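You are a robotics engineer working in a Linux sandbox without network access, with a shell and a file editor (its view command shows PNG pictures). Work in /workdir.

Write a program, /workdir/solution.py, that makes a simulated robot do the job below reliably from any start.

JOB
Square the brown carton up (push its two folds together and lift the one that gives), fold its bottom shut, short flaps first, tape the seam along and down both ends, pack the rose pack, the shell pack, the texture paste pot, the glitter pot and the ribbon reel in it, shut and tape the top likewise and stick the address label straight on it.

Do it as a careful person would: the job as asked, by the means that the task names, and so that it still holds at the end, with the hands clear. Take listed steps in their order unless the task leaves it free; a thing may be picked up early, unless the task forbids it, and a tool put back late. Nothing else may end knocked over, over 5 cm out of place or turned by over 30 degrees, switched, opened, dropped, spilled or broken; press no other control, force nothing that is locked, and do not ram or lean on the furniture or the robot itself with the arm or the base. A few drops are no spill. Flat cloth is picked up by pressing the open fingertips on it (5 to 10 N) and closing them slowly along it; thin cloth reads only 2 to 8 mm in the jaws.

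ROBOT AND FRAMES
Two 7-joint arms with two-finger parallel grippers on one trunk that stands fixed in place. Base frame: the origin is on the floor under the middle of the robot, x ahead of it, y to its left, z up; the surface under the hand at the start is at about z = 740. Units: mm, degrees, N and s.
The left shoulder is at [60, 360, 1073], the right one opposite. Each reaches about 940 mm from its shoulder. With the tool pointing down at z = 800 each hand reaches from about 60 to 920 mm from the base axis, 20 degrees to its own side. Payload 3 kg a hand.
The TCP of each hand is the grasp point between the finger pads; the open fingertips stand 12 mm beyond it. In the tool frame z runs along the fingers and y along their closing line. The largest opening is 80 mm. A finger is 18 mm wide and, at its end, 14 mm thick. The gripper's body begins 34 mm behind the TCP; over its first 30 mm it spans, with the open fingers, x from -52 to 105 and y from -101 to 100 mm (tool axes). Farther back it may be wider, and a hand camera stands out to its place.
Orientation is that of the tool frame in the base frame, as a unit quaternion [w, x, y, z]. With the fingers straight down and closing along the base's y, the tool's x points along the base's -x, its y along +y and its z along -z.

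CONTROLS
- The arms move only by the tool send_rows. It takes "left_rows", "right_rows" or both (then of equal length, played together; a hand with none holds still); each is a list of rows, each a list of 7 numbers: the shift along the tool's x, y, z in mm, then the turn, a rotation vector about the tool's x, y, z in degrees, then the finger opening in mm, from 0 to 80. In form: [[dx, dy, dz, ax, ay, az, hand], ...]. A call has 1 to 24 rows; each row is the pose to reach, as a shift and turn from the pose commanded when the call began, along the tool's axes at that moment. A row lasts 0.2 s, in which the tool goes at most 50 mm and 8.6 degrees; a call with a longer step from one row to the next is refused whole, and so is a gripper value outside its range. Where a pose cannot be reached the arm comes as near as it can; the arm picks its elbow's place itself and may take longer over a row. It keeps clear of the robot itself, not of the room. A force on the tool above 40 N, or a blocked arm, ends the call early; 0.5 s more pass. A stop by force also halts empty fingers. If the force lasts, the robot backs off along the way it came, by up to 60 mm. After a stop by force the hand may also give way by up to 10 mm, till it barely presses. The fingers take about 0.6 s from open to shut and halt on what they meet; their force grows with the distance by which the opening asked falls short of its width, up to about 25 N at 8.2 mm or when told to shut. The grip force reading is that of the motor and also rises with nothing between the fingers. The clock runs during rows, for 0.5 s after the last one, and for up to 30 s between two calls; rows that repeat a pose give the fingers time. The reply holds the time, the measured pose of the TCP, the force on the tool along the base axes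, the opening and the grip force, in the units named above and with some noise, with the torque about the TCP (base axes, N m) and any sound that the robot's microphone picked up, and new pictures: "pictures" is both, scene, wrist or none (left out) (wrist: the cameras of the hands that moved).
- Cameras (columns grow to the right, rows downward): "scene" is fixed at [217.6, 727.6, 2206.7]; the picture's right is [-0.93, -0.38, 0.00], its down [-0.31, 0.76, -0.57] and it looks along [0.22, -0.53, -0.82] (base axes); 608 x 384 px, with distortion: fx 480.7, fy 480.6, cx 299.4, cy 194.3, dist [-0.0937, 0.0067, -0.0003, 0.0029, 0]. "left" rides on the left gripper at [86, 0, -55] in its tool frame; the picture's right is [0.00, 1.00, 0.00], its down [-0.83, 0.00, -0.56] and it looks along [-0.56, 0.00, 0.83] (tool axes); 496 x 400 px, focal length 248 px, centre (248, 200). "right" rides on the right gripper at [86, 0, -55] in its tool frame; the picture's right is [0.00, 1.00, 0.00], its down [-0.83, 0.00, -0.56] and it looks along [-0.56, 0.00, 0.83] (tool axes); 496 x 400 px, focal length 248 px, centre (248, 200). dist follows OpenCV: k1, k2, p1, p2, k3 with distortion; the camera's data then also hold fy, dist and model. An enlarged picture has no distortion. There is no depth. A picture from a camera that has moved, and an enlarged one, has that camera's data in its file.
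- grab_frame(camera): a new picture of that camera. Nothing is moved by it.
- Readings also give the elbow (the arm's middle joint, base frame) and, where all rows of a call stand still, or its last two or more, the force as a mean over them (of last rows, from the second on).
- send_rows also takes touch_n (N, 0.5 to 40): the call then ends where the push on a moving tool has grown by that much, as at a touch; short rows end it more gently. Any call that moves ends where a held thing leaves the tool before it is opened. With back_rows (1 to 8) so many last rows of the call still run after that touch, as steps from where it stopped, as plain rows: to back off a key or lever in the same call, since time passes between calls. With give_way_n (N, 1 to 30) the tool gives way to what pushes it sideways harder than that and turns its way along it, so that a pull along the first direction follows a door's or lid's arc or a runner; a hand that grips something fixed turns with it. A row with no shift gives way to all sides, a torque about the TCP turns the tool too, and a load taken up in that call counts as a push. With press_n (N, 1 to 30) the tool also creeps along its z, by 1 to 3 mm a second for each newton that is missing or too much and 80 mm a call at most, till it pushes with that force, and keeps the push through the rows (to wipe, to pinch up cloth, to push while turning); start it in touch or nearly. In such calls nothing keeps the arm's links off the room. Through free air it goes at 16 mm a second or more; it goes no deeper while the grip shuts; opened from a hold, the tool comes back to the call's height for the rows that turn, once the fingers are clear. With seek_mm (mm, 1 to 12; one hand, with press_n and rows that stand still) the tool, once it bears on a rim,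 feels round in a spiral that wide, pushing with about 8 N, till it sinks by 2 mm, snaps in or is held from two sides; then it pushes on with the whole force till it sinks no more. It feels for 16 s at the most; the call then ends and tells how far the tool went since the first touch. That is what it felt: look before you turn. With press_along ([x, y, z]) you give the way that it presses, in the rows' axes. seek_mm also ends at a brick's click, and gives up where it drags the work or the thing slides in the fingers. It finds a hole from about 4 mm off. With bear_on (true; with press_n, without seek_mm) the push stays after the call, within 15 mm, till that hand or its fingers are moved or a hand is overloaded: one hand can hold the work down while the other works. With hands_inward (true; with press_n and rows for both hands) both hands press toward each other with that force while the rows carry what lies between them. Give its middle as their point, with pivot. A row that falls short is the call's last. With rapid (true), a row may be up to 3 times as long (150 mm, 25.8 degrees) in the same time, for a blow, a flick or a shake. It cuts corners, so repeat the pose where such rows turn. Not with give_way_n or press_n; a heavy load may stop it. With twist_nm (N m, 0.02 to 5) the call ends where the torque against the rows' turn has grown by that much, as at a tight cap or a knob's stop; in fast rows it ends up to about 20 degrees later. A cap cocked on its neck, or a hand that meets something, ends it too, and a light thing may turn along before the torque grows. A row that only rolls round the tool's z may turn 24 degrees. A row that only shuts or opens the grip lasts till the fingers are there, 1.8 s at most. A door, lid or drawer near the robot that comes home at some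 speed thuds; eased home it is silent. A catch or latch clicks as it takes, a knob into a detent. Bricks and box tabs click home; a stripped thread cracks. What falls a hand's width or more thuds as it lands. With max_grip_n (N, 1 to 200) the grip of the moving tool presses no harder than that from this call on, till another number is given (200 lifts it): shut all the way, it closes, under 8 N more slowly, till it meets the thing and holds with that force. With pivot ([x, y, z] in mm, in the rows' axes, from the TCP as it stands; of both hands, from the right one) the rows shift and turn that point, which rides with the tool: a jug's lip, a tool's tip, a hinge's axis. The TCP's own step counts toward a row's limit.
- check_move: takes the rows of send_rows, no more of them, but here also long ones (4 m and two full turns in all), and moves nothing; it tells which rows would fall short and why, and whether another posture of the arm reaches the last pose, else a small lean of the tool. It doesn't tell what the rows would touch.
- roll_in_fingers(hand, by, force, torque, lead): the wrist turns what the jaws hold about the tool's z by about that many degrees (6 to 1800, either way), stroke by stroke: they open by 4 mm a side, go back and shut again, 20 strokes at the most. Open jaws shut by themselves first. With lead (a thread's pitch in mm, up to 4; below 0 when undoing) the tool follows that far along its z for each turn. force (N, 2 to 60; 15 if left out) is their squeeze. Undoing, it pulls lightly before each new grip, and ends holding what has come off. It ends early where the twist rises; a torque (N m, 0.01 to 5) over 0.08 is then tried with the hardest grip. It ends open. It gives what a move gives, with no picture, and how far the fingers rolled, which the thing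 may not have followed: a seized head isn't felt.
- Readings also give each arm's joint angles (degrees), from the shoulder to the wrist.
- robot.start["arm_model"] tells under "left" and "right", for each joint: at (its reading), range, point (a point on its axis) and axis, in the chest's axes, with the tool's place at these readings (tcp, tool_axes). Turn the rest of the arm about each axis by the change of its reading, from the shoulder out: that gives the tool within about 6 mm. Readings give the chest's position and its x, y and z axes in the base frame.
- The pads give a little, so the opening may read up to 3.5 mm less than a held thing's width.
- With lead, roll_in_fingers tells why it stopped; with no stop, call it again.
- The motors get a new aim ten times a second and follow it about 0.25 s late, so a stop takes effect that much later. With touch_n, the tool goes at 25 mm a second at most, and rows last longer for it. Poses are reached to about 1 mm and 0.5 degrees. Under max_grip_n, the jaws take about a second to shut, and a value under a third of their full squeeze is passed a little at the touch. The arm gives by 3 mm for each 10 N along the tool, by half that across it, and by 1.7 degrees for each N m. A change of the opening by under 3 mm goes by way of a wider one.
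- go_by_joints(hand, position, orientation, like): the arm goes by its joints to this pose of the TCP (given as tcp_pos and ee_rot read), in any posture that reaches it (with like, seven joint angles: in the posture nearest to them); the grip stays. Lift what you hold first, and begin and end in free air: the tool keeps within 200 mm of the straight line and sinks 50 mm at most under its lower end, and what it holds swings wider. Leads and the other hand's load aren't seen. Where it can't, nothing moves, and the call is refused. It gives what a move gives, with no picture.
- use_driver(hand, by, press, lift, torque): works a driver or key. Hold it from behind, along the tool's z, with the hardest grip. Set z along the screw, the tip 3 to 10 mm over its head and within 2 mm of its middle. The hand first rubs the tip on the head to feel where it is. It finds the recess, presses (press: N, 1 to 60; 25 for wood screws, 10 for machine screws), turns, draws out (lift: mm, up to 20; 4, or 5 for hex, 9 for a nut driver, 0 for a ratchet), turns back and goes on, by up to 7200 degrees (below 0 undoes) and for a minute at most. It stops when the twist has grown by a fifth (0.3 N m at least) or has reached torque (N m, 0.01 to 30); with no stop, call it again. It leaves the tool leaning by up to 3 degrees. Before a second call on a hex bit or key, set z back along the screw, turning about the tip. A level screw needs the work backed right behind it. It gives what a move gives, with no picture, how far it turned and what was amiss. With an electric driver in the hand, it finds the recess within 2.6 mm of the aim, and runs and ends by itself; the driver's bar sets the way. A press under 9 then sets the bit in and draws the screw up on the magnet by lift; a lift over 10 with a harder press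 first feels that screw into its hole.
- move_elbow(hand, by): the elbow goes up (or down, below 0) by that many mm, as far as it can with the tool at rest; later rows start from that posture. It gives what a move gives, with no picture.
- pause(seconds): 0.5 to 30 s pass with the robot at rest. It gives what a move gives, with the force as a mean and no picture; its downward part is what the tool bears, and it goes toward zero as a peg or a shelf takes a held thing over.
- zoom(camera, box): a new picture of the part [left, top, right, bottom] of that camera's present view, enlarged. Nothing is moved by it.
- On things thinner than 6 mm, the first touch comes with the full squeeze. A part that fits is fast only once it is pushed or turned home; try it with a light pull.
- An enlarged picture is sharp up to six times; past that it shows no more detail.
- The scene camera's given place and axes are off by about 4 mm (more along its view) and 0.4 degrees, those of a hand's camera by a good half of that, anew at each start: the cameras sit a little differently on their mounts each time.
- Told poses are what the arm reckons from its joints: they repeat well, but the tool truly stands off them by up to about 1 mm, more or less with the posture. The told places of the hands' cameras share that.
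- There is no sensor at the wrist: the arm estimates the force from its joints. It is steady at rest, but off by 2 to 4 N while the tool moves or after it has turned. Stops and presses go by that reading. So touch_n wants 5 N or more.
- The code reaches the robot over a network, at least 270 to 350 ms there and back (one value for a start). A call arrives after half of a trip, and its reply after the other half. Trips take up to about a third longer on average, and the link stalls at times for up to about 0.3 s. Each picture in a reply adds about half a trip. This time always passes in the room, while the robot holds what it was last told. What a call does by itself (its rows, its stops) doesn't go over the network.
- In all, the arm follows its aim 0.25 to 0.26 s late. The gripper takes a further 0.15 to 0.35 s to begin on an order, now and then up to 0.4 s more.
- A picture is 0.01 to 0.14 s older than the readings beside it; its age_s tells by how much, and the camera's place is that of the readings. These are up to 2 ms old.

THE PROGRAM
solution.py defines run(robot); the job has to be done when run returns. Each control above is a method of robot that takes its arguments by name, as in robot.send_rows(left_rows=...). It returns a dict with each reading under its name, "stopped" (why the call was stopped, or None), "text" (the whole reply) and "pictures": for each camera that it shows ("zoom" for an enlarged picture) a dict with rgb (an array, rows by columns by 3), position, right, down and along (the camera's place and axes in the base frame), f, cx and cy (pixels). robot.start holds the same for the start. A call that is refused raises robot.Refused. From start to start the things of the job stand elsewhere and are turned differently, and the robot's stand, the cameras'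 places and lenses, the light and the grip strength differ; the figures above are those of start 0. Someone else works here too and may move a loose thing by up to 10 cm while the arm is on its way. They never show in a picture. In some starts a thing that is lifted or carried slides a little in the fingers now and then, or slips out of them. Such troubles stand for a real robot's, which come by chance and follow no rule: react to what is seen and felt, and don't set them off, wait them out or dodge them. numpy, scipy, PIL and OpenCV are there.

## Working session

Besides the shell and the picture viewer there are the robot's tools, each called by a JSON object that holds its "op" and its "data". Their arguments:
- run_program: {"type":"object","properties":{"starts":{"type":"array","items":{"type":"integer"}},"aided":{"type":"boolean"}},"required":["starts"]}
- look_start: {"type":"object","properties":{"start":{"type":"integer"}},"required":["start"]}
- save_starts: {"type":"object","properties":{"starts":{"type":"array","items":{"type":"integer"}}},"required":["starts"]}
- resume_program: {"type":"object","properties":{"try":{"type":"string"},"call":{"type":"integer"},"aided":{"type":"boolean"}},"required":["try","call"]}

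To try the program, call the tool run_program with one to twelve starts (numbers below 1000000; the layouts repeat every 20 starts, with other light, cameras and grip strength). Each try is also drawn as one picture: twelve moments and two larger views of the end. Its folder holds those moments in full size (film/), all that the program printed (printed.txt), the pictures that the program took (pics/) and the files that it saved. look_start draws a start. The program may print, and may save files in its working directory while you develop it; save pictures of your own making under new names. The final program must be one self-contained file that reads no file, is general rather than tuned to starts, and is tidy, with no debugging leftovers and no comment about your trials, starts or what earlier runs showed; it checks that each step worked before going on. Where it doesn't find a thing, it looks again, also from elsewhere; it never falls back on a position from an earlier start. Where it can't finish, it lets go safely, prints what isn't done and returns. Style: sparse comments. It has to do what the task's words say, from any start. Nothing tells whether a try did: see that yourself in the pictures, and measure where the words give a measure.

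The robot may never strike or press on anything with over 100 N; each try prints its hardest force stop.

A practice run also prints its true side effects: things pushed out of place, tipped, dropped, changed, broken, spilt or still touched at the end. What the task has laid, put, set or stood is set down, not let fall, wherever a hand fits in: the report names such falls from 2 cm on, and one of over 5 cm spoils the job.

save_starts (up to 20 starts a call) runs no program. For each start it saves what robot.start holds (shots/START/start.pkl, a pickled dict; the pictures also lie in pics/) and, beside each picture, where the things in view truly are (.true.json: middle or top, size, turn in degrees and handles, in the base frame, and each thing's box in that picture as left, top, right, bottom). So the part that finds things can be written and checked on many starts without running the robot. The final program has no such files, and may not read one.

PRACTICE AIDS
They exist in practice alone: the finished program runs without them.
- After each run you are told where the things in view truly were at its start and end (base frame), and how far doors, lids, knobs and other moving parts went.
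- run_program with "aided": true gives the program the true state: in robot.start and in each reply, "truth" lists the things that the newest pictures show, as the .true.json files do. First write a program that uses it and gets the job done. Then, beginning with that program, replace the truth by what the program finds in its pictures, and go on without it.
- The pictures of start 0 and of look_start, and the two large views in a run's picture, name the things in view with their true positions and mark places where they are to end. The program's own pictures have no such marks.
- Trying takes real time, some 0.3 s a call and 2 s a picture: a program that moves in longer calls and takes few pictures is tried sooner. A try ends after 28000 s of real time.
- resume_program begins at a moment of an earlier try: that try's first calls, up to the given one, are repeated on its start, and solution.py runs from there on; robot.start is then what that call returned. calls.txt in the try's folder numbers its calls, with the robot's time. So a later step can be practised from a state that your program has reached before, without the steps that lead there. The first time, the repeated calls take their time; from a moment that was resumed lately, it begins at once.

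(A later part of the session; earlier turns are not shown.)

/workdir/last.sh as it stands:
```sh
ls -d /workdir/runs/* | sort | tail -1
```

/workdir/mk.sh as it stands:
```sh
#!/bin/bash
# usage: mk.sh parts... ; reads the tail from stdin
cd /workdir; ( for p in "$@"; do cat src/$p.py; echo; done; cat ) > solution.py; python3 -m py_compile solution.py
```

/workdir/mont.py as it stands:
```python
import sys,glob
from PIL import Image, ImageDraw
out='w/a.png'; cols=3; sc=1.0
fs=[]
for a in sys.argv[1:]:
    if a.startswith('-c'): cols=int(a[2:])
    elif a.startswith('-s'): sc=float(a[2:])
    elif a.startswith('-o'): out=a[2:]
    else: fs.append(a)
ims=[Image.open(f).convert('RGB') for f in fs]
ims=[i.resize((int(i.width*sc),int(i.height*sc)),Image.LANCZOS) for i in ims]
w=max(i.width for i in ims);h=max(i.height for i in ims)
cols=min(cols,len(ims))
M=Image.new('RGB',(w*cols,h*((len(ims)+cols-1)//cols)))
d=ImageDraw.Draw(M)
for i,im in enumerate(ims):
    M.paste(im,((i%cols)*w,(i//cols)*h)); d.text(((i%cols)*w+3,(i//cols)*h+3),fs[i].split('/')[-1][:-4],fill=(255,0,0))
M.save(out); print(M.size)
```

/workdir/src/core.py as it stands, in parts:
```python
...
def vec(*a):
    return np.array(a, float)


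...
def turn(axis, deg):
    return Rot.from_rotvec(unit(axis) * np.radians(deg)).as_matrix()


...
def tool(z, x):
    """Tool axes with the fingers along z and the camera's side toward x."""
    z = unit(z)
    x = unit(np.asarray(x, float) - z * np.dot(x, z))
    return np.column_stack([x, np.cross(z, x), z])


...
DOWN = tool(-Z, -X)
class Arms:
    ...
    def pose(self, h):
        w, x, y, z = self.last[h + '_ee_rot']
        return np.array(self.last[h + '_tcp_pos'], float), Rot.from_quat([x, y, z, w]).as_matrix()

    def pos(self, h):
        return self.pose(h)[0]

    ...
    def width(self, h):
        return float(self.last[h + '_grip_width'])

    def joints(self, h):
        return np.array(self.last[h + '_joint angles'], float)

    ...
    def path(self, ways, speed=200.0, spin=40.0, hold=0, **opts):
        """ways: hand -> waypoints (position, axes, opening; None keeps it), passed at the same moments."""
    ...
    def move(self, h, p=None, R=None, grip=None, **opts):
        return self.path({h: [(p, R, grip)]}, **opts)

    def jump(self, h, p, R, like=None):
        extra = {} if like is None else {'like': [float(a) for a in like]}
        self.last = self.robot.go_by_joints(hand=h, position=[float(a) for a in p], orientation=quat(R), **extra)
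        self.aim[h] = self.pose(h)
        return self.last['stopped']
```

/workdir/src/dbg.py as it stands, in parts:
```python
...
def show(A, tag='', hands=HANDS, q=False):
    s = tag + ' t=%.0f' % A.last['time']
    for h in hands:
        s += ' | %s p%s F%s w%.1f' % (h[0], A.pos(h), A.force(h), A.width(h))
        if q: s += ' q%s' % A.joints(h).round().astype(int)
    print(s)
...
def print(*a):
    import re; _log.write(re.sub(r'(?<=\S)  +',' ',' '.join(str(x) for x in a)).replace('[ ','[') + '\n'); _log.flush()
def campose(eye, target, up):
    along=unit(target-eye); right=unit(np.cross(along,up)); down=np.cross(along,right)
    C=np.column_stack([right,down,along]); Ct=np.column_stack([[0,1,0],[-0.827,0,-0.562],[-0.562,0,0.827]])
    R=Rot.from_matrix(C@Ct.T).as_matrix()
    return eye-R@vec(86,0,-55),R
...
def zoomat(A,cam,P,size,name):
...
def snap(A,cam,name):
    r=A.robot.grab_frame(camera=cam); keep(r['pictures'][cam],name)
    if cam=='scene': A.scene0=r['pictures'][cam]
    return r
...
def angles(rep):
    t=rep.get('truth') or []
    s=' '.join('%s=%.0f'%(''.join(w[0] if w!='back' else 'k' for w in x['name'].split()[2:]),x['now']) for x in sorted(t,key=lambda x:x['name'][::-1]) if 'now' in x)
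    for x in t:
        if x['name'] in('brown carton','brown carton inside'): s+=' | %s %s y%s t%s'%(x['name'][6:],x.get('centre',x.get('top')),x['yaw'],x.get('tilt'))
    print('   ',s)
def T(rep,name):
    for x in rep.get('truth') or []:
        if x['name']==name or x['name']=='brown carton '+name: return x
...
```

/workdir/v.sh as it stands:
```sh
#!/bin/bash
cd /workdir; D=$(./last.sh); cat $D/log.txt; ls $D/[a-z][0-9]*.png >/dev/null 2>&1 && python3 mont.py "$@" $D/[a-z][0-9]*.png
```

{"op": "run_program", "data": {"starts": [5], "aided": true}}

```text
start 5: the program ran to its end; ended at 48 s after 24 calls; force stops 0; side effects: none; picture: runs/009_start5/film.png
truly, at the start (base frame, mm): rose pack middle [539.0, 110.0, 761.0], turned 93.0 degrees; brown carton inside top [452.0, -285.0, 813.0], turned -84.0 degrees; shell pack middle [532.0, 230.0, 759.0], turned 93.0 degrees; texture paste pot middle [450.0, 86.0, 766.0], turned 93.0 degrees; glitter pot middle [446.0, 166.0, 765.0], turned 93.0 degrees; ribbon reel middle [441.0, 246.0, 759.0], turned 93.0 degrees; address label middle [682.0, 38.0, 815.0], turned -81.0 degrees; brown carton back top flap middle [596.0, -412.0, 751.0], turned to 0.0 degrees (shut 90.0, open 0.0); brown carton back wall middle [510.0, -420.0, 751.0], turned to 178.0 degrees (shut 90.0, open 0.0); label feeder middle [720.0, 44.0, 777.0], turned -81.0 degrees; brown carton back bottom flap middle [424.0, -428.0, 751.0], turned to 0.0 degrees (shut 90.0, open 0.0); brown carton front top flap middle [583.0, -272.0, 742.0], turned to 0.0 degrees (shut 90.0, open 0.0); brown carton left top flap middle [576.0, -243.0, 748.0], turned to 0.0 degrees (shut 90.0, open 0.0); brown carton left wall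 middle [494.0, -251.0, 748.0], turned to 2.0 degrees (shut 90.0, open 0.0); teal tape gun middle [597.0, -630.0, 769.0], turned -9.0 degrees; brown carton front bottom flap middle [411.0, -289.0, 742.0], turned to 0.0 degrees (shut 90.0, open 0.0)
truly, at the end (base frame, mm): brown carton middle [500.0, -316.0, 742.0], turned -84.0 degrees; rose pack middle [539.0, 110.0, 761.0], turned 93.0 degrees; brown carton inside top [455.0, -320.0, 813.0], turned -84.0 degrees; texture paste pot middle [450.0, 86.0, 766.0], turned 93.0 degrees; address label middle [682.0, 38.0, 815.0], turned -81.0 degrees; brown carton left wall middle [494.0, -254.0, 803.0], turned to 55.6 degrees (shut 90.0, open 0.0); brown carton right wall middle [513.0, -456.0, 800.0], turned to 55.6 degrees (shut 90.0, open 0.0); brown carton back wall middle [507.0, -394.0, 861.0], turned to 124.4 degrees (shut 90.0, open 0.0); brown carton left top flap middle [576.0, -246.0, 803.0], turned to 0.0 degrees (shut 90.0, open 0.0); brown carton left bottom flap middle [412.0, -262.0, 803.0], turned to 0.0 degrees (shut 90.0, open 0.0); brown carton right top flap middle [595.0, -448.0, 800.0], turned to -0.0 degrees (shut 90.0, open 0.0); brown carton right bottom flap middle [431.0, -464.0, 800.0], turned to -0.0 degrees (shut 90.0, open 0.0); brown carton back top flap middle [593.0, -386.0, 861.0], turned to 0.0 degrees (shut 90.0, open 0.0); brown carton back bottom flap middle [421.0, -403.0, 861.0], turned to 0.0 degrees (shut 90.0, open 0.0); brown carton front top flap middle [586.0, -307.0, 742.0], turned to 0.1 degrees (shut 90.0, open 0.0); brown carton front bottom flap middle [414.0, -324.0, 742.0], turned to 0.1 degrees (shut 90.0, open 0.0)
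truly, parts that move: brown carton back top flap turns from 90 (shut) to 0 (open) degrees: 0 at the start, 0 to 0 on the way, 0 at the end; brown carton back wall turns from 90 (shut) to 0 (open) degrees: 178 at the start, 69.9 to 178 on the way, 124.4 at the end; brown carton back bottom flap turns from 90 (shut) to 0 (open) degrees: 0 at the start, 0 to 0 on the way, 0 at the end; brown carton front top flap turns from 90 (shut) to 0 (open) degrees: 0 at the start, 0 to 0.1 on the way, 0.1 at the end; brown carton left top flap turns from 90 (shut) to 0 (open) degrees: 0 at the start, 0 to 0 on the way, 0 at the end; brown carton left wall turns from 90 (shut) to 0 (open) degrees: 2 at the start, 2 to 110.1 on the way, 55.6 at the end; brown carton front bottom flap turns from 90 (shut) to 0 (open) degrees: 0 at the start, 0 to 0.1 on the way, 0.1 at the end; brown carton left bottom flap turns from 90 (shut) to 0 (open) degrees: 0 at the start, 0 to 0 on the way, 0 at the end
```

```bash
cd /workdir; ./v.sh -c3 -s0.8; tail -7 $(./last.sh)/calls.txt
```

```text
 t=9 | l p[485.6 -165.8 753.1] F[0.7 1.4 -0.6] w0.0 | r p[522.1 -525.7 759.7] F[0.6 -1.5 1. ] w0.0
 t=11 | l p[486.4 -160.5 753. ] F[-1.6 14.6 4.1] w0.0 | r p[520.8 -519.1 760.9] F[3.8 -18.5 0.2] w0.0
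 t=13 | l p[486.4 -160.2 753. ] F[-1.7 14.3 3.4] w0.0 | r p[520.4 -518.8 767.4] F[2.8 -16.2 -0.1] w0.0
    kw=174 lw=6 kbf=0 lbf=0 fbf=0 ktf=0 ltf=0 ftf=0 | carton inside [452.0, -274.0, 814.0] y-85.0 tNone
 t=15 | l p[486.4 -160.4 753. ] F[-1.5 14.6 3.5] w0.0 | r p[520.6 -518.1 776.8] F[1.8 -12.7 0.6] w0.0
    kw=171 lw=9 kbf=0 lbf=0 fbf=0 ktf=0 ltf=0 ftf=0 | carton inside [452.0, -274.0, 814.0] y-85.0 tNone
 t=17 | l p[486.3 -161.8 753.3] F[0.2 10.9 1.7] w0.0 | r p[520.7 -518.5 788.1] F[-0.1 -11.2 1.3] w0.0
    kw=170 lw=10 kbf=0 lbf=0 fbf=0 ktf=0 ltf=0 ftf=0 | carton inside [452.0, -274.0, 816.0] y-85.0 tNone
 t=20 | l p[486.3 -161.4 753.5] F[-1.4 12.3 1.9] w0.0 | r p[520.5 -513.2 816.9] F[1. -9.5 0.8] w0.0
    kw=166 lw=14 kbf=0 lbf=0 fbf=0 ktf=0 ltf=0 ftf=0 | carton inside [452.0, -270.0, 822.0] y-85.0 tNone
 t=23 | l p[485.6 -163.4 753.9] F[-1.7 6.4 0.7] w0.0 | r p[517.6 -482.9 854.1] F[0.3 -4.4 1.6] w0.0
    kw=133 lw=47 kbf=0 lbf=0 rbf=-0 fbf=0 ktf=0 ltf=0 ftf=0 | carton inside [452.0, -280.0, 815.0] y-84.0 tNone
 t=27 | l p[485.9 -162.6 754.5] F[-1.1 8.9 1.1] w0.0 | r p[512.3 -434. 884.7] F[-0.8 -11.5 3.5] w0.0
    kw=108 lw=72 kbf=0 lbf=0 rbf=-0 fbf=0 ktf=0 ltf=0 rtf=-0 ftf=0
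 t=30 | l p[485.4 -163.6 754.6] F[-0.8 7.7 -0.1] w0.0 | r p[507. -389.4 890.1] F[1.4 -6.8 0. ] w0.0
    kw=70 lw=110 rw=110 kbf=0 lbf=0 rbf=-0 fbf=0 ktf=0 ltf=0 rtf=-0 ftf=0 | carton inside [456.0, -329.0, 818.0] y-85.0 tNone
    kw=70 lw=110 rw=110 kbf=0 lbf=0 rbf=-0 fbf=0 ktf=0 ltf=0 rtf=-0 ftf=0 | carton [500.0, -325.0, 746.0] y-85.0 t0 | carton inside [456.0, -329.0, 818.0] y-85.0 tNone
 t=35 | l p[485.9 -165.3 754.5] F[0.6 0.9 -0.7] w0.0 | r p[520.3 -519.4 889.3] F[0.4 -1. 0.2] w0.0
    kw=124 lw=56 rw=56 kbf=0 lbf=0 rbf=-0 fbf=0 ktf=0 ltf=0 rtf=-0 ftf=0 | carton [500.0, -316.0, 742.0] y-84.0 t0 | carton inside [455.0, -320.0, 813.0] y-84.0 tNone
    kw=124 lw=56 rw=56 kbf=0 lbf=0 rbf=-0 fbf=0 ktf=0 ltf=0 rtf=-0 ftf=0 | carton [500.0, -316.0, 742.0] y-84.0 t0 | carton inside [455.0, -320.0, 813.0] y-84.0 tNone
(972, 307)
18 30.3 s send_rows
19 30.6 s grab_frame
20 31.1 s zoom
21 35.4 s send_rows
22 35.8 s zoom
23 47.0 s pause
24 47.3 s grab_frame
```

View /workdir/w/a.png

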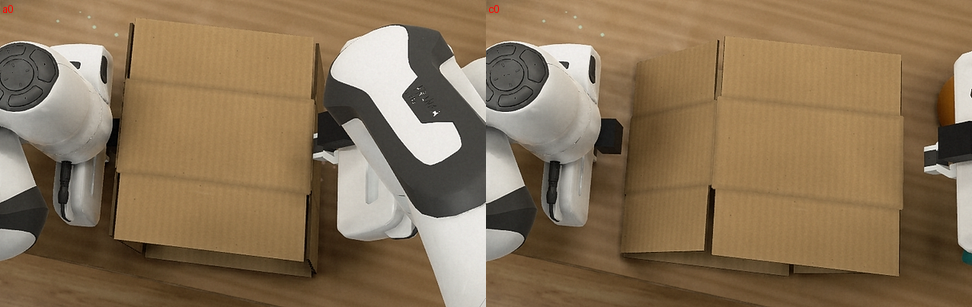

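```bash
cd /workdir; ./mk.sh core dbg <<'E'
def run(robot):
    A=Arms(robot); snap(A,'scene','s'); A.grip={'left':0,'right':0}
    c=vec(500,-316,740); e1=turn(Z,-84)@X; up=np.cross(Z,e1)
    def RL(t): a=np.radians(t); return tool(-Z*np.cos(a)+e1*np.sin(a),-e1)
    def V(th,pre,back=0):
        t=np.radians(th); r=e1*np.cos(t)+Z*np.sin(t); b=e1*np.cos(t/2)+Z*np.sin(t/2)
        f=c+e1*100+Z*3.5+r*(140-pre)
        d=(20-3.5/np.cos(t/2))/np.tan(t/2)
        return f+b*(12-d+back),tool(-b,-up),40
    A.move('left',c-e1*117+Z*16.5,RL(26),speed=60)
    A.path({'right':[(A.pos('right')+e1*30+Z*50,),V(56,0,60)]});show(A,q=1)
    A.path({'right':[V(56,0),V(66,1),V(76,3),V(78,6)]},speed=40,hold=2); show(A)
    angles(zoomat(A,'scene',c+Z*50,350,'a0'))
    A.move('left',c-e1*300+Z*120,RL(26),speed=100); show(A)
    angles(robot.grab_frame(camera='scene'))
    for th in (90,110,130,145):
        A.path({'right':[V(th-6,6),V(th,6 if th<125 else 3)]},speed=40,hold=2); show(A,hands=['right'])
        angles(robot.grab_frame(camera='scene'))
    A.path({'right':[V(th,0) for th in (135,125,115)]},speed=40,hold=2); show(A,hands=['right'])
    A.path({'right':[V(th,0) for th in (105,95)]+[V(90,0,60)]},speed=40,hold=2); show(A,hands=['right'])
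    angles(zoomat(A,'scene',c+Z*50,350,'a1'))
    h=vec(480,-120,1100)
    A.path({'right':[(A.pos('right')+Z*100,),(h,DOWN,80)]})
    p,R=campose(h+vec(0,330,60),h+Z*60,Z); A.path({'left':[(p+Y*50,R,80),(p,R)]}); show(A,q=1)
    zoomat(A,'left',h+Z*80,300,'b0'); pickle.dump(A.pose('right'),open('b0p.pkl','wb'))
    A.move('right',h,turn(Z,90)@DOWN)
    zoomat(A,'left',h+Z*80,300,'b1'); pickle.dump(A.pose('right'),open('b1p.pkl','wb'))
E
```

```text
(no output)
```

{"op": "resume_program", "data": {"try": "009_start5", "call": 24, "aided": true}}

```text
start 5: the program ran to its end; ended at 96 s after 24 calls; force stops 1, the hardest at 43 N; side effects: none; picture: runs/010_start5/film.png
truly, at the start (base frame, mm): rose pack middle [539.0, 110.0, 761.0], turned 93.0 degrees; brown carton inside top [452.0, -285.0, 813.0], turned -84.0 degrees; shell pack middle [532.0, 230.0, 759.0], turned 93.0 degrees; texture paste pot middle [450.0, 86.0, 766.0], turned 93.0 degrees; glitter pot middle [446.0, 166.0, 765.0], turned 93.0 degrees; ribbon reel middle [441.0, 246.0, 759.0], turned 93.0 degrees; address label middle [682.0, 38.0, 815.0], turned -81.0 degrees; brown carton back top flap middle [596.0, -412.0, 751.0], turned to 0.0 degrees (shut 90.0, open 0.0); brown carton back wall middle [510.0, -420.0, 751.0], turned to 178.0 degrees (shut 90.0, open 0.0); label feeder middle [720.0, 44.0, 777.0], turned -81.0 degrees; brown carton back bottom flap middle [424.0, -428.0, 751.0], turned to 0.0 degrees (shut 90.0, open 0.0); brown carton front top flap middle [583.0, -272.0, 742.0], turned to 0.0 degrees (shut 90.0, open 0.0); brown carton left top flap middle [576.0, -243.0, 748.0], turned to 0.0 degrees (shut 90.0, open 0.0); brown carton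 left wall middle [494.0, -251.0, 748.0], turned to 2.0 degrees (shut 90.0, open 0.0); teal tape gun middle [597.0, -630.0, 769.0], turned -9.0 degrees; brown carton front bottom flap middle [411.0, -289.0, 742.0], turned to 0.0 degrees (shut 90.0, open 0.0)
truly, at the end (base frame, mm): rose pack middle [539.0, 110.0, 761.0], turned 93.0 degrees; shell pack middle [532.0, 230.0, 759.0], turned 93.0 degrees; texture paste pot middle [450.0, 86.0, 766.0], turned 93.0 degrees; glitter pot middle [446.0, 166.0, 765.0], turned 93.0 degrees; ribbon reel middle [441.0, 246.0, 759.0], turned 93.0 degrees; address label middle [682.0, 38.0, 815.0], turned -81.0 degrees; brown carton back wall middle [500.0, -326.0, 885.0], turned to 93.9 degrees (shut 90.0, open 0.0); brown carton left wall middle [489.0, -220.0, 814.0], turned to 86.1 degrees (shut 90.0, open 0.0); brown carton back top flap middle [586.0, -317.0, 885.0], turned to 0.0 degrees (shut 90.0, open 0.0); brown carton back bottom flap middle [414.0, -335.0, 885.0], turned to 0.0 degrees (shut 90.0, open 0.0); brown carton left top flap middle [571.0, -212.0, 814.0], turned to 0.0 degrees (shut 90.0, open 0.0); brown carton left bottom flap middle [407.0, -229.0, 814.0], turned to 0.0 degrees (shut 90.0, open 0.0); order board middle [491.0, 168.0, 743.0], turned 93.0 degrees; brown carton front top flap middle [585.0, -308.0, 742.0], turned to 0.2 degrees (shut 90.0, open 0.0); brown carton front bottom flap middle [413.0, -326.0, 742.0], turned to 0.2 degrees (shut 90.0, open 0.0); brown carton right top flap middle [592.0, -414.0, 813.0], turned to -0.0 degrees (shut 90.0, open 0.0)
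truly, parts that move: brown carton back top flap turns from 90 (shut) to 0 (open) degrees: 0 at the start, 0 to 0 on the way, 0 at the end; brown carton back wall turns from 90 (shut) to 0 (open) degrees: 178 at the start, 45 to 178 on the way, 93.9 at the end; brown carton back bottom flap turns from 90 (shut) to 0 (open) degrees: 0 at the start, 0 to 0 on the way, 0 at the end; brown carton front top flap turns from 90 (shut) to 0 (open) degrees: 0 at the start, 0 to 0.2 on the way, 0.2 at the end; brown carton left top flap turns from 90 (shut) to 0 (open) degrees: 0 at the start, 0 to 0 on the way, 0 at the end; brown carton left wall turns from 90 (shut) to 0 (open) degrees: 2 at the start, 2 to 135 on the way, 86.1 at the end; brown carton front bottom flap turns from 90 (shut) to 0 (open) degrees: 0 at the start, 0 to 0.2 on the way, 0.2 at the end; brown carton left bottom flap turns from 90 (shut) to 0 (open) degrees: 0 at the start, 0 to 0 on the way, 0 at the end
```

```bash
cd /workdir; ./v.sh -c2 -s1.1; tail -1 $(./last.sh)/calls.txt
```

```text
 t=53 | l p[487.7 -199. 757. ] F[-0.1 0.1 -1.3] w0.0 q[25 55 26 102 -19 9 -28] | r p[522.2 -530. 878.5] F[0.3 0.3 4.1] w39.9 q[-37 32 1 110 41 90 -62]
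 t=58 | l p[487.9 -197.7 756.9] F[0.6 6.2 0.8] w0.0 | r p[514.3 -441.9 877. ] F[-0.6 -4.4 19.7] w34.8
    kw=104 lw=76 rw=76 kbf=0 lbf=0 rbf=-0 fbf=0 ktf=0 ltf=0 rtf=-0 ftf=0 | carton [500.0, -313.0, 742.0] y-84.0 t0 | carton inside [455.0, -317.0, 813.0] y-84.0 tNone
 t=62 | l p[468. -17.4 860.6] F[0.3 0.5 -2.1] w0.0 | r p[513.7 -439.8 874.2] F[-4.4 -1.9 17.6] w41.1
    kw=104 lw=76 rw=76 kbf=0 lbf=0 rbf=-0 fbf=0 ktf=0 rtf=-0 ftf=0 | carton [500.0, -313.0, 742.0] y-84.0 t0 | carton inside [455.0, -317.0, 813.0] y-84.0 tNone
 t=65 | r p[511.3 -415.1 880.3] F[-0.2 -2.4 15.3] w42.0
    kw=93 lw=87 rw=87 kbf=0 lbf=0 rbf=-0 fbf=0 ktf=0 ltf=0 rtf=-0 ftf=0 | carton [500.0, -312.0, 742.0] y-84.0 t0 | carton inside [455.0, -317.0, 813.0] y-84.0 tNone
   note: stopped in row 8 (right hand): the held thing left the tool; the commanded pose is now the measured one
 t=68 | r p[507.5 -370.4 879.4] F[0.4 0.7 5.2] w40.8
    kw=74 lw=106 rw=106 kbf=0 lbf=0 rbf=-0 fbf=0 ktf=0 ltf=0 rtf=-0 ftf=0 | carton [500.0, -310.0, 742.0] y-84.0 t0 | carton inside [455.0, -314.0, 813.0] y-84.0 tNone
 t=71 | r p[501.7 -331.2 853.6] F[-0.3 0.9 3.9] w40.5
    kw=48 lw=132 rw=132 kbf=0 lbf=0 rbf=-0 fbf=0 ktf=0 ltf=0 rtf=-0 ftf=0 | carton [499.0, -321.0, 742.0] y-84.0 t0 | carton inside [455.0, -326.0, 813.0] y-84.0 tNone
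   note: stopped in row 5 (right hand): the force on the tool passed its limit at 43 N (the readings are from after the stop); the commanded pose is now the measured one
 t=73 | r p[503.1 -321.5 850.5] F[-1.5 2.7 5.7] w40.5
    kw=45 lw=135 rw=135 kbf=0 lbf=0 rbf=-0 fbf=0 ktf=0 ltf=0 rtf=-0 ftf=0 | carton [501.0, -316.0, 742.0] y-84.0 t0 | carton inside [457.0, -321.0, 813.0] y-84.0 tNone
 t=76 | r p[505.1 -358.6 873.3] F[-0.2 3.1 3.6] w40.5
 t=80 | r p[514.8 -455.3 922.9] F[-1. 2.5 2.9] w40.2
    kw=94 lw=86 rw=86 kbf=0 lbf=0 rbf=-0 ktf=0 ltf=0 rtf=-0 ftf=0 | carton [499.0, -317.0, 742.0] y-84.0 t0 | carton inside [455.0, -322.0, 813.0] y-84.0 tNone
 t=91 | l p[480.4 115.1 1120.3] F[0.1 -0.6 1.4] w80.1 q[-73 47 81 143 87 78 25] | r p[479.9 -118.5 1097.9] F[-0.3 2.4 2.2] w80.1 q[-13 -16 40 128 11 65 21]
(1336, 880)
48 95.4 s zoom
```

View /workdir/w/a.png

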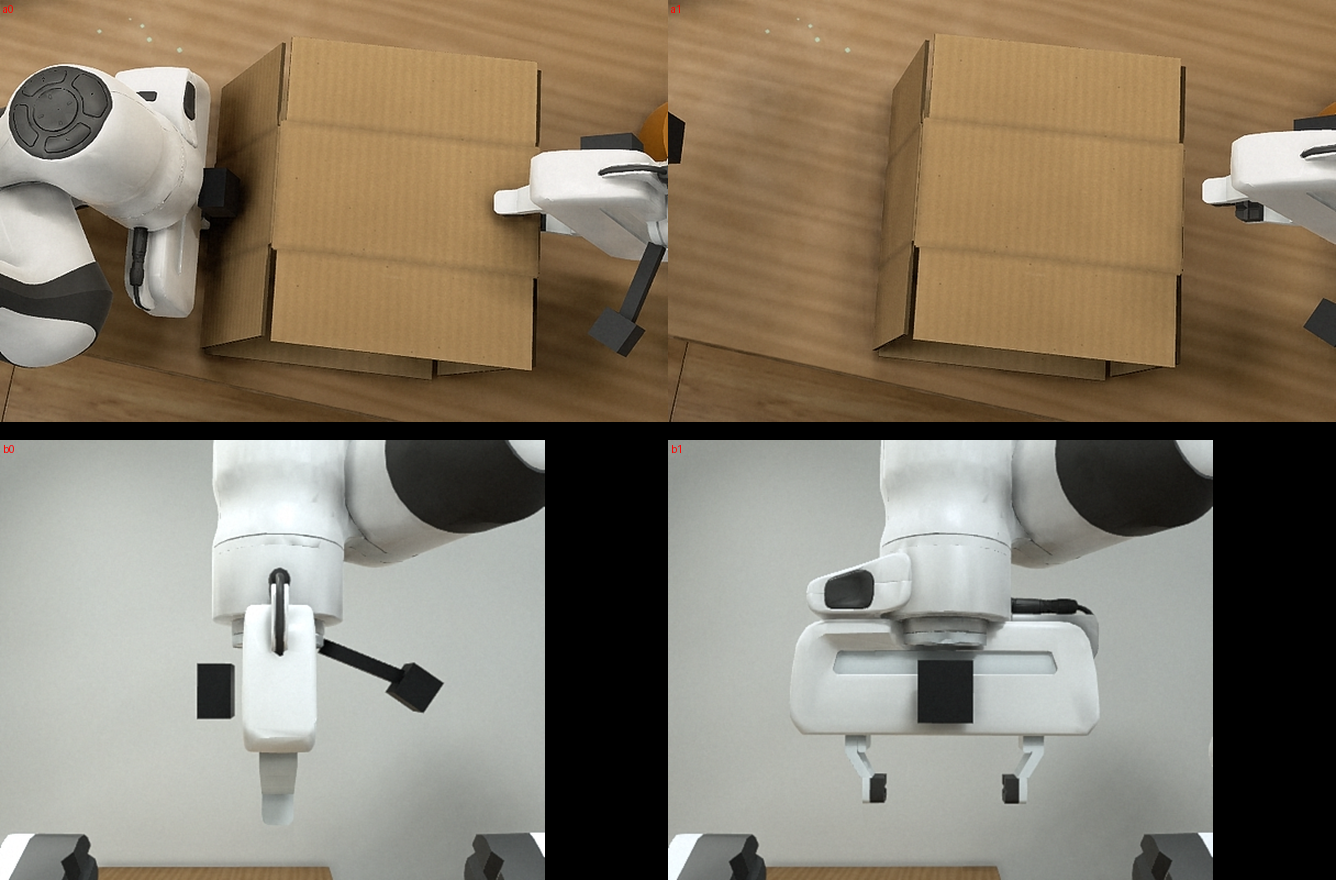

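```bash
cd /workdir; python3 - <<'E'
import pickle,numpy as np
np.set_printoptions(precision=0,suppress=True)
D='runs/010_start5/'
def hit(name,uv,axis,val):
    pic=pickle.load(open(D+name+'.pkl','rb')); p,R=pickle.load(open(D+name+'p.pkl','rb'))
    d=np.array(pic['along'])+np.array(pic['right'])*(uv[0]-pic['cx'])/pic['f']+np.array(pic['down'])*(uv[1]-pic['cy'])/pic['f']
    o=R.T@(np.array(pic['position'])-p); d=R.T@d
    return o+d*(val-o[axis])/d[axis]
for n,(u,v),y in [('box',(197,664),16),('box',(228,718),16),('cam',(422,712),13),('cam',(443,683),13),('cam',(415,663),13),('cam',(393,692),13),('stalk',(322,647),0),('l7',(215,620),0),('l7',(343,545),0),('body',(244,745),98),('body',(314,745),98),('body',(244,608),90),('tip',(263,822),54),('tip',(293,822),54)]:
    print(n,hit('b0',(u/1.1,(v-440)/1.1),1,y),end='; ')
print()
for n,(u,v),x in [('body',(790,725),-10),('body',(805,735),-18),('body',(1098,725),-10),('body',(800,625),-10),('knuck',(845,752),-10),('f',(862,775),-9),('f',(862,803),-9),('f',(886,803),-9),('f',(886,774),-9),('fin',(868,750),-9),('handle',(808,590),-50)]:
    print(n,hit('b1',((u-668)/1.1,(v-440)/1.1),0,x),end='; ')
E
./mk.sh core dbg <<'E'
def run(robot):
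    A=Arms(robot); snap(A,'scene','s')
    c=vec(499,-317,740); e1=turn(Z,-84)@X; up=np.cross(Z,e1)
    top=c+e1*9+Z*146.5
    def RL(t): a=np.radians(t); return tool(-Z*np.cos(a)+e1*np.sin(a),-e1)
    def RR(t): a=np.radians(t); return tool(-Z*np.cos(a)-e1*np.sin(a),e1)
    hinge=top-up*50.5-Z*3.5+e1*70
    A.jump('right',hinge-up*55+Z*100,RR(10),like=[-10,20,0,130,0,30,-100])
    A.jump('left',top-e1*70+Z*100,RL(15),like=[25,40,20,100,0,30,-30])
    A.move('left',top-e1*70+up*30+Z*22,RL(15),0)
    A.move('left',top-e1*70+up*30+Z*8,speed=15,hold=2); show(A,q=1)
    def P(phi,r=40,off=0):
        a=np.radians(phi); d=-up*np.cos(a)-Z*np.sin(a); n=Z*np.cos(a)-up*np.sin(a)
        tilt=np.clip((phi-30)*0.5,0,45)
        R=turn(np.cross(-Z,up),tilt)@RR(10)
        y=R[:,1]*np.sign(R[:,1]@up)
        corner=hinge+d*r+n*(3.5+off)
        return corner-R[:,2]*12-y*14,R,0
    A.path({'right':[P(0,40,30)]},hold=2);show(A,hands=['right'],q=1)
    last=0
    for phi in (20,50,90,115):
        A.path({'right':[P(a) for a in range(0,phi+1,5)]},speed=40,hold=3); print(phi,A.last['right_mean force'],A.last['left_mean force'],A.joints('right'))
        angles(robot.grab_frame(camera='scene'))
        A.path({'right':[P(a) for a in range(phi,-1,-10)]+[P(0,40,10)]},speed=80,hold=3); print('free',A.last['right_mean force'],A.last['left_mean force'])
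        angles(robot.grab_frame(camera='scene'))
    A.path({'right':[P(a) for a in range(0,phi+1,5)]},speed=40,hold=3); robot.pause(seconds=20)
    angles(zoomat(A,'scene',c+Z*50,350,'a0'))
    A.path({'right':[P(a) for a in range(phi,-1,-10)]+[P(0,40,10)]},speed=80,hold=3)
    angles(zoomat(A,'scene',c+Z*50,350,'a1'))
E
```

```text
box [-50.  16. -79.]; box [-30.  16. -44.]; cam [ 96.  13. -49.]; cam [110.  13. -68.]; cam [ 91.  13. -81.]; cam [ 77.  13. -62.]; stalk [ 32.   0. -92.]; l7 [ -40.    0. -110.]; l7 [  46.    0. -161.]; body [-14.  98. -37.]; body [ 19.  98. -37.]; body [ -15.   90. -103.]; tip [-6. 54. 12.]; tip [11. 54. 12.]; 
body [ -10. -100.  -39.]; body [-18. -88. -33.]; body [-10. 103. -40.]; body [ -10.  -93. -105.]; knuck [-10. -64. -21.]; f [ -9. -52.  -6.]; f [ -9. -52.  12.]; f [ -9. -37.  12.]; f [ -9. -37.  -7.]; fin [ -9. -49. -23.]; handle [ -50.  -77. -120.]; 
```

{"op": "resume_program", "data": {"try": "010_start5", "call": 48, "aided": true}}

```text
start 5: the program ran to its end; ended at 181 s after 29 calls; force stops 1, the hardest at 43 N; side effects: ck carton back is still touched; picture: runs/011_start5/film.png
truly, at the start (base frame, mm): rose pack middle [539.0, 110.0, 761.0], turned 93.0 degrees; brown carton inside top [452.0, -285.0, 813.0], turned -84.0 degrees; shell pack middle [532.0, 230.0, 759.0], turned 93.0 degrees; texture paste pot middle [450.0, 86.0, 766.0], turned 93.0 degrees; glitter pot middle [446.0, 166.0, 765.0], turned 93.0 degrees; ribbon reel middle [441.0, 246.0, 759.0], turned 93.0 degrees; address label middle [682.0, 38.0, 815.0], turned -81.0 degrees; brown carton back top flap middle [596.0, -412.0, 751.0], turned to 0.0 degrees (shut 90.0, open 0.0); brown carton back wall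 middle [510.0, -420.0, 751.0], turned to 178.0 degrees (shut 90.0, open 0.0); label feeder middle [720.0, 44.0, 777.0], turned -81.0 degrees; brown carton back bottom flap middle [424.0, -428.0, 751.0], turned to 0.0 degrees (shut 90.0, open 0.0); brown carton front top flap middle [583.0, -272.0, 742.0], turned to 0.0 degrees (shut 90.0, open 0.0); brown carton left top flap middle [576.0, -243.0, 748.0], turned to 0.0 degrees (shut 90.0, open 0.0); brown carton left wall middle [494.0, -251.0, 748.0], turned to 2.0 degrees (shut 90.0, open 0.0); teal tape gun middle [597.0, -630.0, 769.0], turned -9.0 degrees; brown carton front bottom flap middle [411.0, -289.0, 742.0], turned to 0.0 degrees (shut 90.0, open 0.0)
truly, at the end (base frame, mm): brown carton middle [518.0, -312.0, 742.0], turned -69.0 degrees; rose pack middle [539.0, 110.0, 761.0], turned 93.0 degrees; shell pack middle [532.0, 230.0, 759.0], turned 93.0 degrees; ribbon reel middle [441.0, 246.0, 759.0], turned 93.0 degrees; address label middle [682.0, 38.0, 815.0], turned -81.0 degrees; brown carton back wall middle [525.0, -329.0, 884.0], turned to 97.5 degrees (shut 90.0, open 0.0); brown carton back bottom flap middle [452.0, -357.0, 861.0], turned to 39.8 degrees (shut 90.0, open 0.0); brown carton back top flap middle [605.0, -298.0, 884.0], turned to 0.0 degrees (shut 90.0, open 0.0); brown carton left wall middle [485.0, -225.0, 813.0], turned to 82.5 degrees (shut 90.0, open 0.0); brown carton left top flap middle [562.0, -195.0, 813.0], turned to 0.0 degrees (shut 90.0, open 0.0); brown carton right bottom flap middle [482.0, -446.0, 812.0], turned to -2.6 degrees (shut 90.0, open 0.0); brown carton left bottom flap middle [408.0, -255.0, 813.0], turned to 0.0 degrees (shut 90.0, open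 0.0); brown carton front top flap middle [599.0, -281.0, 742.0], turned to 0.2 degrees (shut 90.0, open 0.0); brown carton right wall middle [558.0, -415.0, 813.0], turned to 82.5 degrees (shut 90.0, open 0.0); brown carton front bottom flap middle [438.0, -343.0, 742.0], turned to 0.2 degrees (shut 90.0, open 0.0); brown carton right top flap middle [635.0, -386.0, 813.0], turned to -0.0 degrees (shut 90.0, open 0.0)
truly, parts that move: brown carton back top flap turns from 90 (shut) to 0 (open) degrees: 0 at the start, 0 to 0 on the way, 0 at the end; brown carton back wall turns from 90 (shut) to 0 (open) degrees: 178 at the start, 45 to 178 on the way, 97.5 at the end; brown carton back bottom flap turns from 90 (shut) to 0 (open) degrees: 0 at the start, 0 to 72.7 on the way, 39.8 at the end; brown carton front top flap turns from 90 (shut) to 0 (open) degrees: 0 at the start, 0 to 0.2 on the way, 0.2 at the end; brown carton left top flap turns from 90 (shut) to 0 (open) degrees: 0 at the start, 0 to 0 on the way, 0 at the end; brown carton left wall turns from 90 (shut) to 0 (open) degrees: 2 at the start, 2 to 135 on the way, 82.5 at the end; brown carton front bottom flap turns from 90 (shut) to 0 (open) degrees: 0 at the start, 0 to 0.2 on the way, 0.2 at the end; brown carton right wall turns from 90 (shut) to 0 (open) degrees: 55.6 at the start, 55.6 to 135 on the way, 82.5 at the end
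```

```bash
cd /workdir; ./v.sh -c2 -s0.8; tail -1 $(./last.sh)/calls.txt
```

```text
 t=107 | l p[522.2 -254.1 900.7] F[0.1 -1.5 10. ] w0.0 q[41 45 14 83 -2 40 -33] | r p[402. -406.4 983.3] F[-0.4 -0.3 0.2] w80.1 q[-12 -27 1 160 13 51 -116]
 t=108 | r p[403.7 -408.1 928.3] F[-1.3 -0.7 2.3] w0.0 q[-11 -19 0 162 15 40 -118]
20 [-3.81, -0.34, 8.69] [0.27, -0.31, 9.88] [-9. -11.1 -0.9 163.1 17.7 31.8 -121.3]
    kw=95 lw=85 rw=85 kbf=16 lbf=0 rbf=-0 fbf=0 ktf=0 ltf=0 rtf=-0 ftf=0 | carton [499.0, -317.0, 742.0] y-84.0 t0
free [-0.86, 0.98, -0.16] [0.21, -0.47, 9.7]
    kw=95 lw=85 rw=85 kbf=4 lbf=0 rbf=-0 fbf=0 ktf=0 ltf=0 rtf=-0 ftf=0 | carton [499.0, -317.0, 742.0] y-84.0 t0
50 [-5.08, -1.07, 11.13] [0.64, -0.93, 9.09] [-1. -7.1 -4.7 165.7 40.9 17.3 -141.4]
    kw=95 lw=85 rw=85 kbf=45 lbf=0 rbf=-1 fbf=0 ktf=0 ltf=0 rtf=-0 ftf=0 | carton [500.0, -317.0, 742.0] y-84.0 t0
free [-1.43, -0.19, 0.57] [-0.75, -0.36, 10.55]
    kw=95 lw=85 rw=85 kbf=22 lbf=0 rbf=-1 fbf=0 ktf=0 ltf=0 rtf=-0 ftf=0 | carton [500.0, -317.0, 742.0] y-84.0 t0
90 [-6.9, -7.0, 9.1] [1.1, 4.29, 9.36] [65.1 -56.1 -109. 158.7 -113.6 22.5 -43. ]
    kw=94 lw=86 rw=86 kbf=73 lbf=0 rbf=-4 fbf=0 ktf=0 ltf=0 rtf=-0 ftf=0 | carton [504.0, -316.0, 742.0] y-82.0 t0
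free [0.25, 1.21, -0.9] [2.8, 0.43, 9.16]
    kw=95 lw=85 rw=85 kbf=38 lbf=0 rbf=-2 fbf=0 ktf=0 ltf=0 rtf=-0 ftf=0 | carton [504.0, -316.0, 742.0] y-82.0 t0
115 [-5.1, -7.62, 1.94] [5.35, 7.36, 11.11] [62.1 -72. -114.5 156.4 -135.7 25. -38.4]
    kw=95 lw=85 rw=85 kbf=70 lbf=0 rbf=-4 fbf=0 ktf=0 ltf=0 rtf=-0 ftf=0 | carton [515.0, -315.0, 742.0] y-75.0 t0
free [-1.18, -2.25, 2.51] [3.36, 1.47, 8.81]
    kw=96 lw=84 rw=84 kbf=39 lbf=0 rbf=-2 fbf=0 ktf=0 ltf=0 rtf=-0 ftf=0 | carton [513.0, -315.0, 742.0] y-74.0 t0
    kw=97 lw=83 rw=83 kbf=58 lbf=0 rbf=-5 fbf=0 ktf=0 ltf=0 rtf=-0 ftf=0 | carton [519.0, -312.0, 742.0] y-69.0 t0
    kw=98 lw=82 rw=82 kbf=40 lbf=0 rbf=-3 fbf=0 ktf=0 ltf=0 rtf=-0 ftf=0 | carton [518.0, -312.0, 742.0] y-69.0 t0
(972, 307)
77 180.7 s zoom
```

```bash
cd /workdir; cat > tools.py <<'E'
import pickle,numpy as np,cv2,json
from PIL import Image
np.set_printoptions(precision=1,suppress=True,linewidth=200)
def load(f):
    if f.endswith('.png'):
        p=json.load(open(f[:-4]+'.json')); p['rgb']=np.array(Image.open(f).convert('RGB'))
    else: p=pickle.load(open(f,'rb'))
    return p
def ray(pic,u,v):
    return np.array(pic['along'])+np.array(pic['right'])*(u-pic['cx'])/pic['f']+np.array(pic['down'])*(v-pic['cy'])/pic['f']
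def atz(pic,u,v,z):
    d=ray(pic,u,v); o=np.array(pic['position']); return o+d*(z-o[2])/d[2]
def ortho(pic,o,a,b,ra,rb,s):
    A,B=np.meshgrid(np.arange(*ra,1/s),np.arange(*rb,1/s))
    P=np.array(o)+A[...,None]*np.array(a)+B[...,None]*np.array(b)-np.array(pic['position'])
    z=P@np.array(pic['along'])
    u=pic['cx']+pic['f']*(P@np.array(pic['right']))/z; v=pic['cy']+pic['f']*(P@np.array(pic['down']))/z
    return cv2.remap(np.asarray(pic['rgb']),(u-.5).astype('f'),(v-.5).astype('f'),cv2.INTER_CUBIC)
def grid(im,ra,rb,s,step=10):
    im=im.copy()
    for a in range(int(np.ceil(ra[0]/step))*step,int(ra[1]),step):
        for b in range(int(np.ceil(rb[0]/step))*step,int(rb[1]),step):
            cv2.circle(im,(int((a-ra[0])*s),int((b-rb[0])*s)),1,(255,0,255),-1)
        cv2.putText(im,str(a),(int((a-ra[0])*s)-8,10),0,0.33,(0,0,255))
    for b in range(int(np.ceil(rb[0]/step))*step,int(rb[1]),step): cv2.putText(im,str(b),(0,int((b-rb[0])*s)+3),0,0.33,(0,0,255))
    return im
E
python3 - <<'E'
from tools import *
a0=load('runs/005_start5/a0.pkl'); a1=load('runs/005_start5/a1.pkl')
print({k:v for k,v in a0.items() if k!='rgb'})
hsv=cv2.cvtColor(a0['rgb'],cv2.COLOR_RGB2HSV)
m=((hsv[...,0]>70)&(hsv[...,0]<100)&(hsv[...,1]>50)).astype('u1')
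n,l,st,ce=cv2.connectedComponentsWithStats(m)
for i in range(1,n):
    if st[i,4]>500:
        v,u=np.nonzero(l==i)
        for z in (784,796):
            P=np.array([atz(a0,x+.5,y+.5,z) for x,y in zip(u,v)])[:,:2]
            print(z,cv2.minAreaRect(P.astype('f')))
y=np.radians(-9); a=np.array([np.cos(y),np.sin(y),0]); b=np.array([-np.sin(y),np.cos(y),0])
i0=grid(ortho(a0,[502,-633,795],a,b,(-70,270),(-60,90),3),(-70,270),(-60,90),3,20)
i1=grid(ortho(a1,[502,-633,795],a,b,(185,270),(-50,10),12),(185,270),(-50,10),12,5)
Image.fromarray(np.vstack([i0,i1[:,:i0.shape[1]]])).save('w/a.png')
E
```

```text
{'position': array([ 600.2, -651.2, 1099.4]), 'right': array([-0.,  1.,  0.]), 'down': array([1., 0., 0.]), 'along': array([ 0.,  0., -1.]), 'f': 390.4, 'cx': 250.4, 'cy': 202.4, 'age_s': 0.108}
784 ((510.366943359375, -636.2198486328125), (21.37054443359375, 129.12811279296875), 81.17652130126953)
796 ((513.7847900390625, -636.7898559570312), (20.557491302490234, 124.21517181396484), 81.17652130126953)
784 ((636.48388671875, -627.8190307617188), (73.60027313232422, 74.4032974243164), 0.057686593383550644)
796 ((635.1034545898438, -628.7086791992188), (70.80001068115234, 71.57245635986328), 0.057710982859134674)
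```

View /workdir/w/a.png

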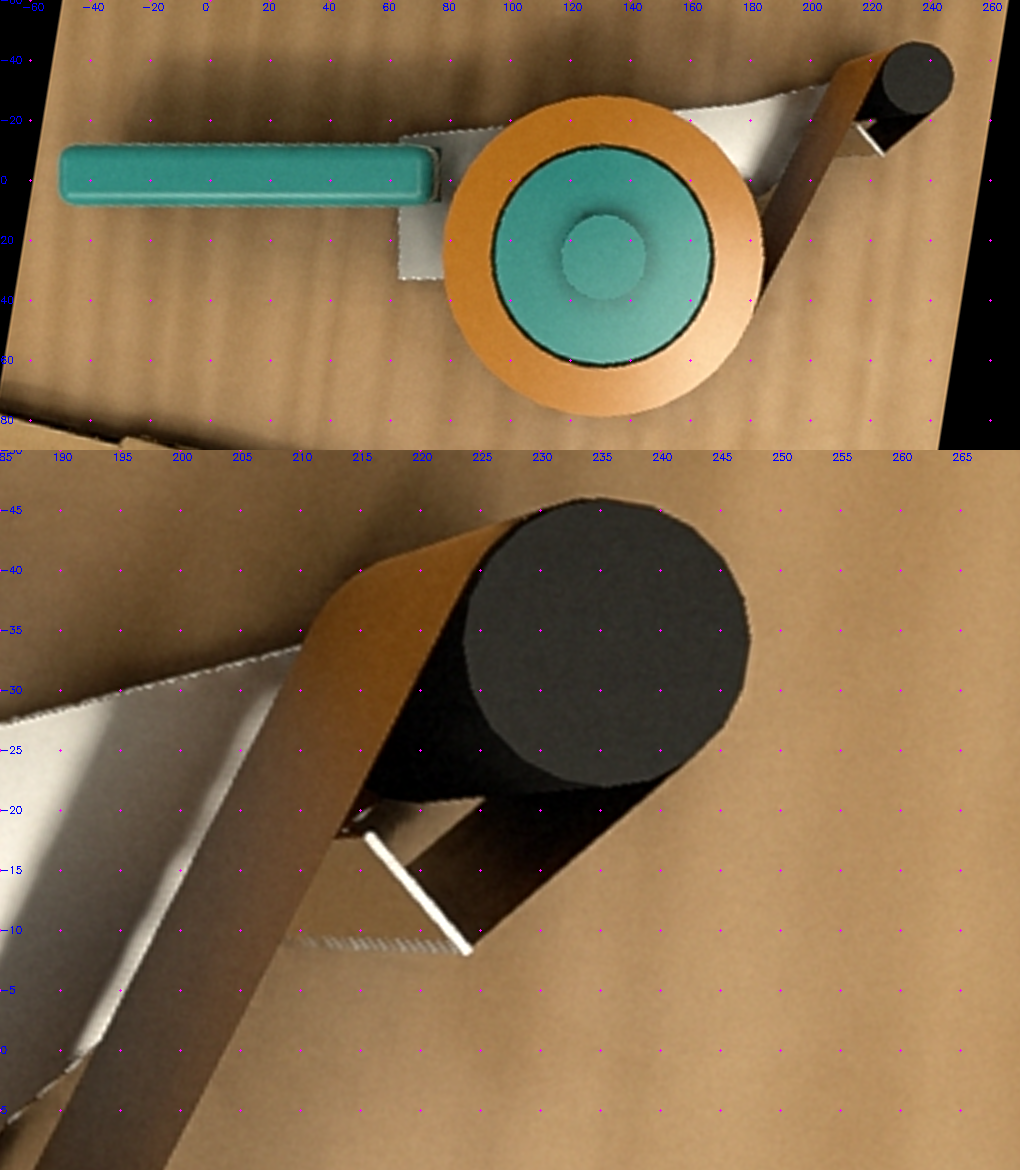

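```bash
cd /workdir; cat >> src/dbg.py <<'E'
def ft(A,h,tag=''):
    print(tag,'p',A.pos(h),'F',A.last.get(h+'_mean force',A.last[h+'_force']),'M',A.last[h+'_wrist_torque'],'w',A.width(h),A.last[h+'_grip_force'])
def gun(rep):
    g=T(rep,'teal tape gun')
    if g: print('    gun',g['centre'],g['handles'],g['yaw'],g['tilt'])
E
./mk.sh core dbg <<'E'
def run(robot):
    A=Arms(robot); snap(A,'scene','s')
    c=vec(499,-317,740); e1=turn(Z,-84)@X; up=np.cross(Z,e1)
    top=c+e1*9+Z*146.5
    def RL(t): a=np.radians(t); return tool(-Z*np.cos(a)+e1*np.sin(a),-e1)
    u=turn(Z,-9)@X; g=vec(502,-633,769)+u*56
    R=tool(-Z,-u)
    A.jump('right',g+Z*120,R,like=[-20,20,0,130,0,30,-10])
    A.jump('left',top+Z*100,RL(15),like=[25,40,20,100,0,30,-30])
    A.move('left',top+Z*22,RL(15),70)
    A.move('left',top+Z*6,speed=15,hold=2); show(A,q=1)
    A.move('right',g,R,50,speed=100,hold=2);ft(A,'right','empty')
    A.move('right',grip=0,hold=3);ft(A,'right','shut')
    A.move('right',g+Z*50,speed=60,hold=3);ft(A,'right','lifted')
    gun(snap(A,'right','a0'))
    def G(s,gap,beta):
        n=-e1; u=turn(Z,-beta)@n; v=np.cross(Z,u)
        roller=c+e1*(103.5+5+12+gap)+up*s+Z*75
        return roller-u*(235.5-56)+v*32.5,tool(-Z,-u)
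    A.path({'right':[(vec(480,-680,815),),G(-40,60,0),G(-80,25,-30)]},speed=100,hold=2);ft(A,'right','ready');show(A,q=1)
    gun(zoomat(A,'scene',c+e1*150+Z*50,300,'a1'))
    for gap in (3,-2,-7,-12):
        A.path({'right':[G(-80,gap,-30)]},speed=20,hold=3);ft(A,'right',gap)
    for s in (-65,-50,-20,20,60,90):
        A.path({'right':[G(s,-12,-30)]},speed=30,hold=0);ft(A,'right',s)
    gun(zoomat(A,'scene',c+e1*150+Z*50,300,'a2'))
    for b in (0,30):
        A.path({'right':[G(90,-6,b-15),G(90,-6,b)]},speed=60,hold=3);ft(A,'right',b)
    A.path({'right':[G(95,15,30)]},speed=30,hold=3);ft(A,'right','off')
    A.path({'right':[G(100,40,30)]},speed=30,hold=3);ft(A,'right','off')
    gun(zoomat(A,'scene',c+e1*130+Z*70+up*40,150,'a3'))
    for b in (50,70,90):
        A.path({'right':[G(100+b/10,40,b)]},speed=60,hold=3);ft(A,'right',b)
        gun(zoomat(A,'scene',c+e1*130+Z*70+up*40,150,'b%d'%b))
E
```

```text
(no output)
```

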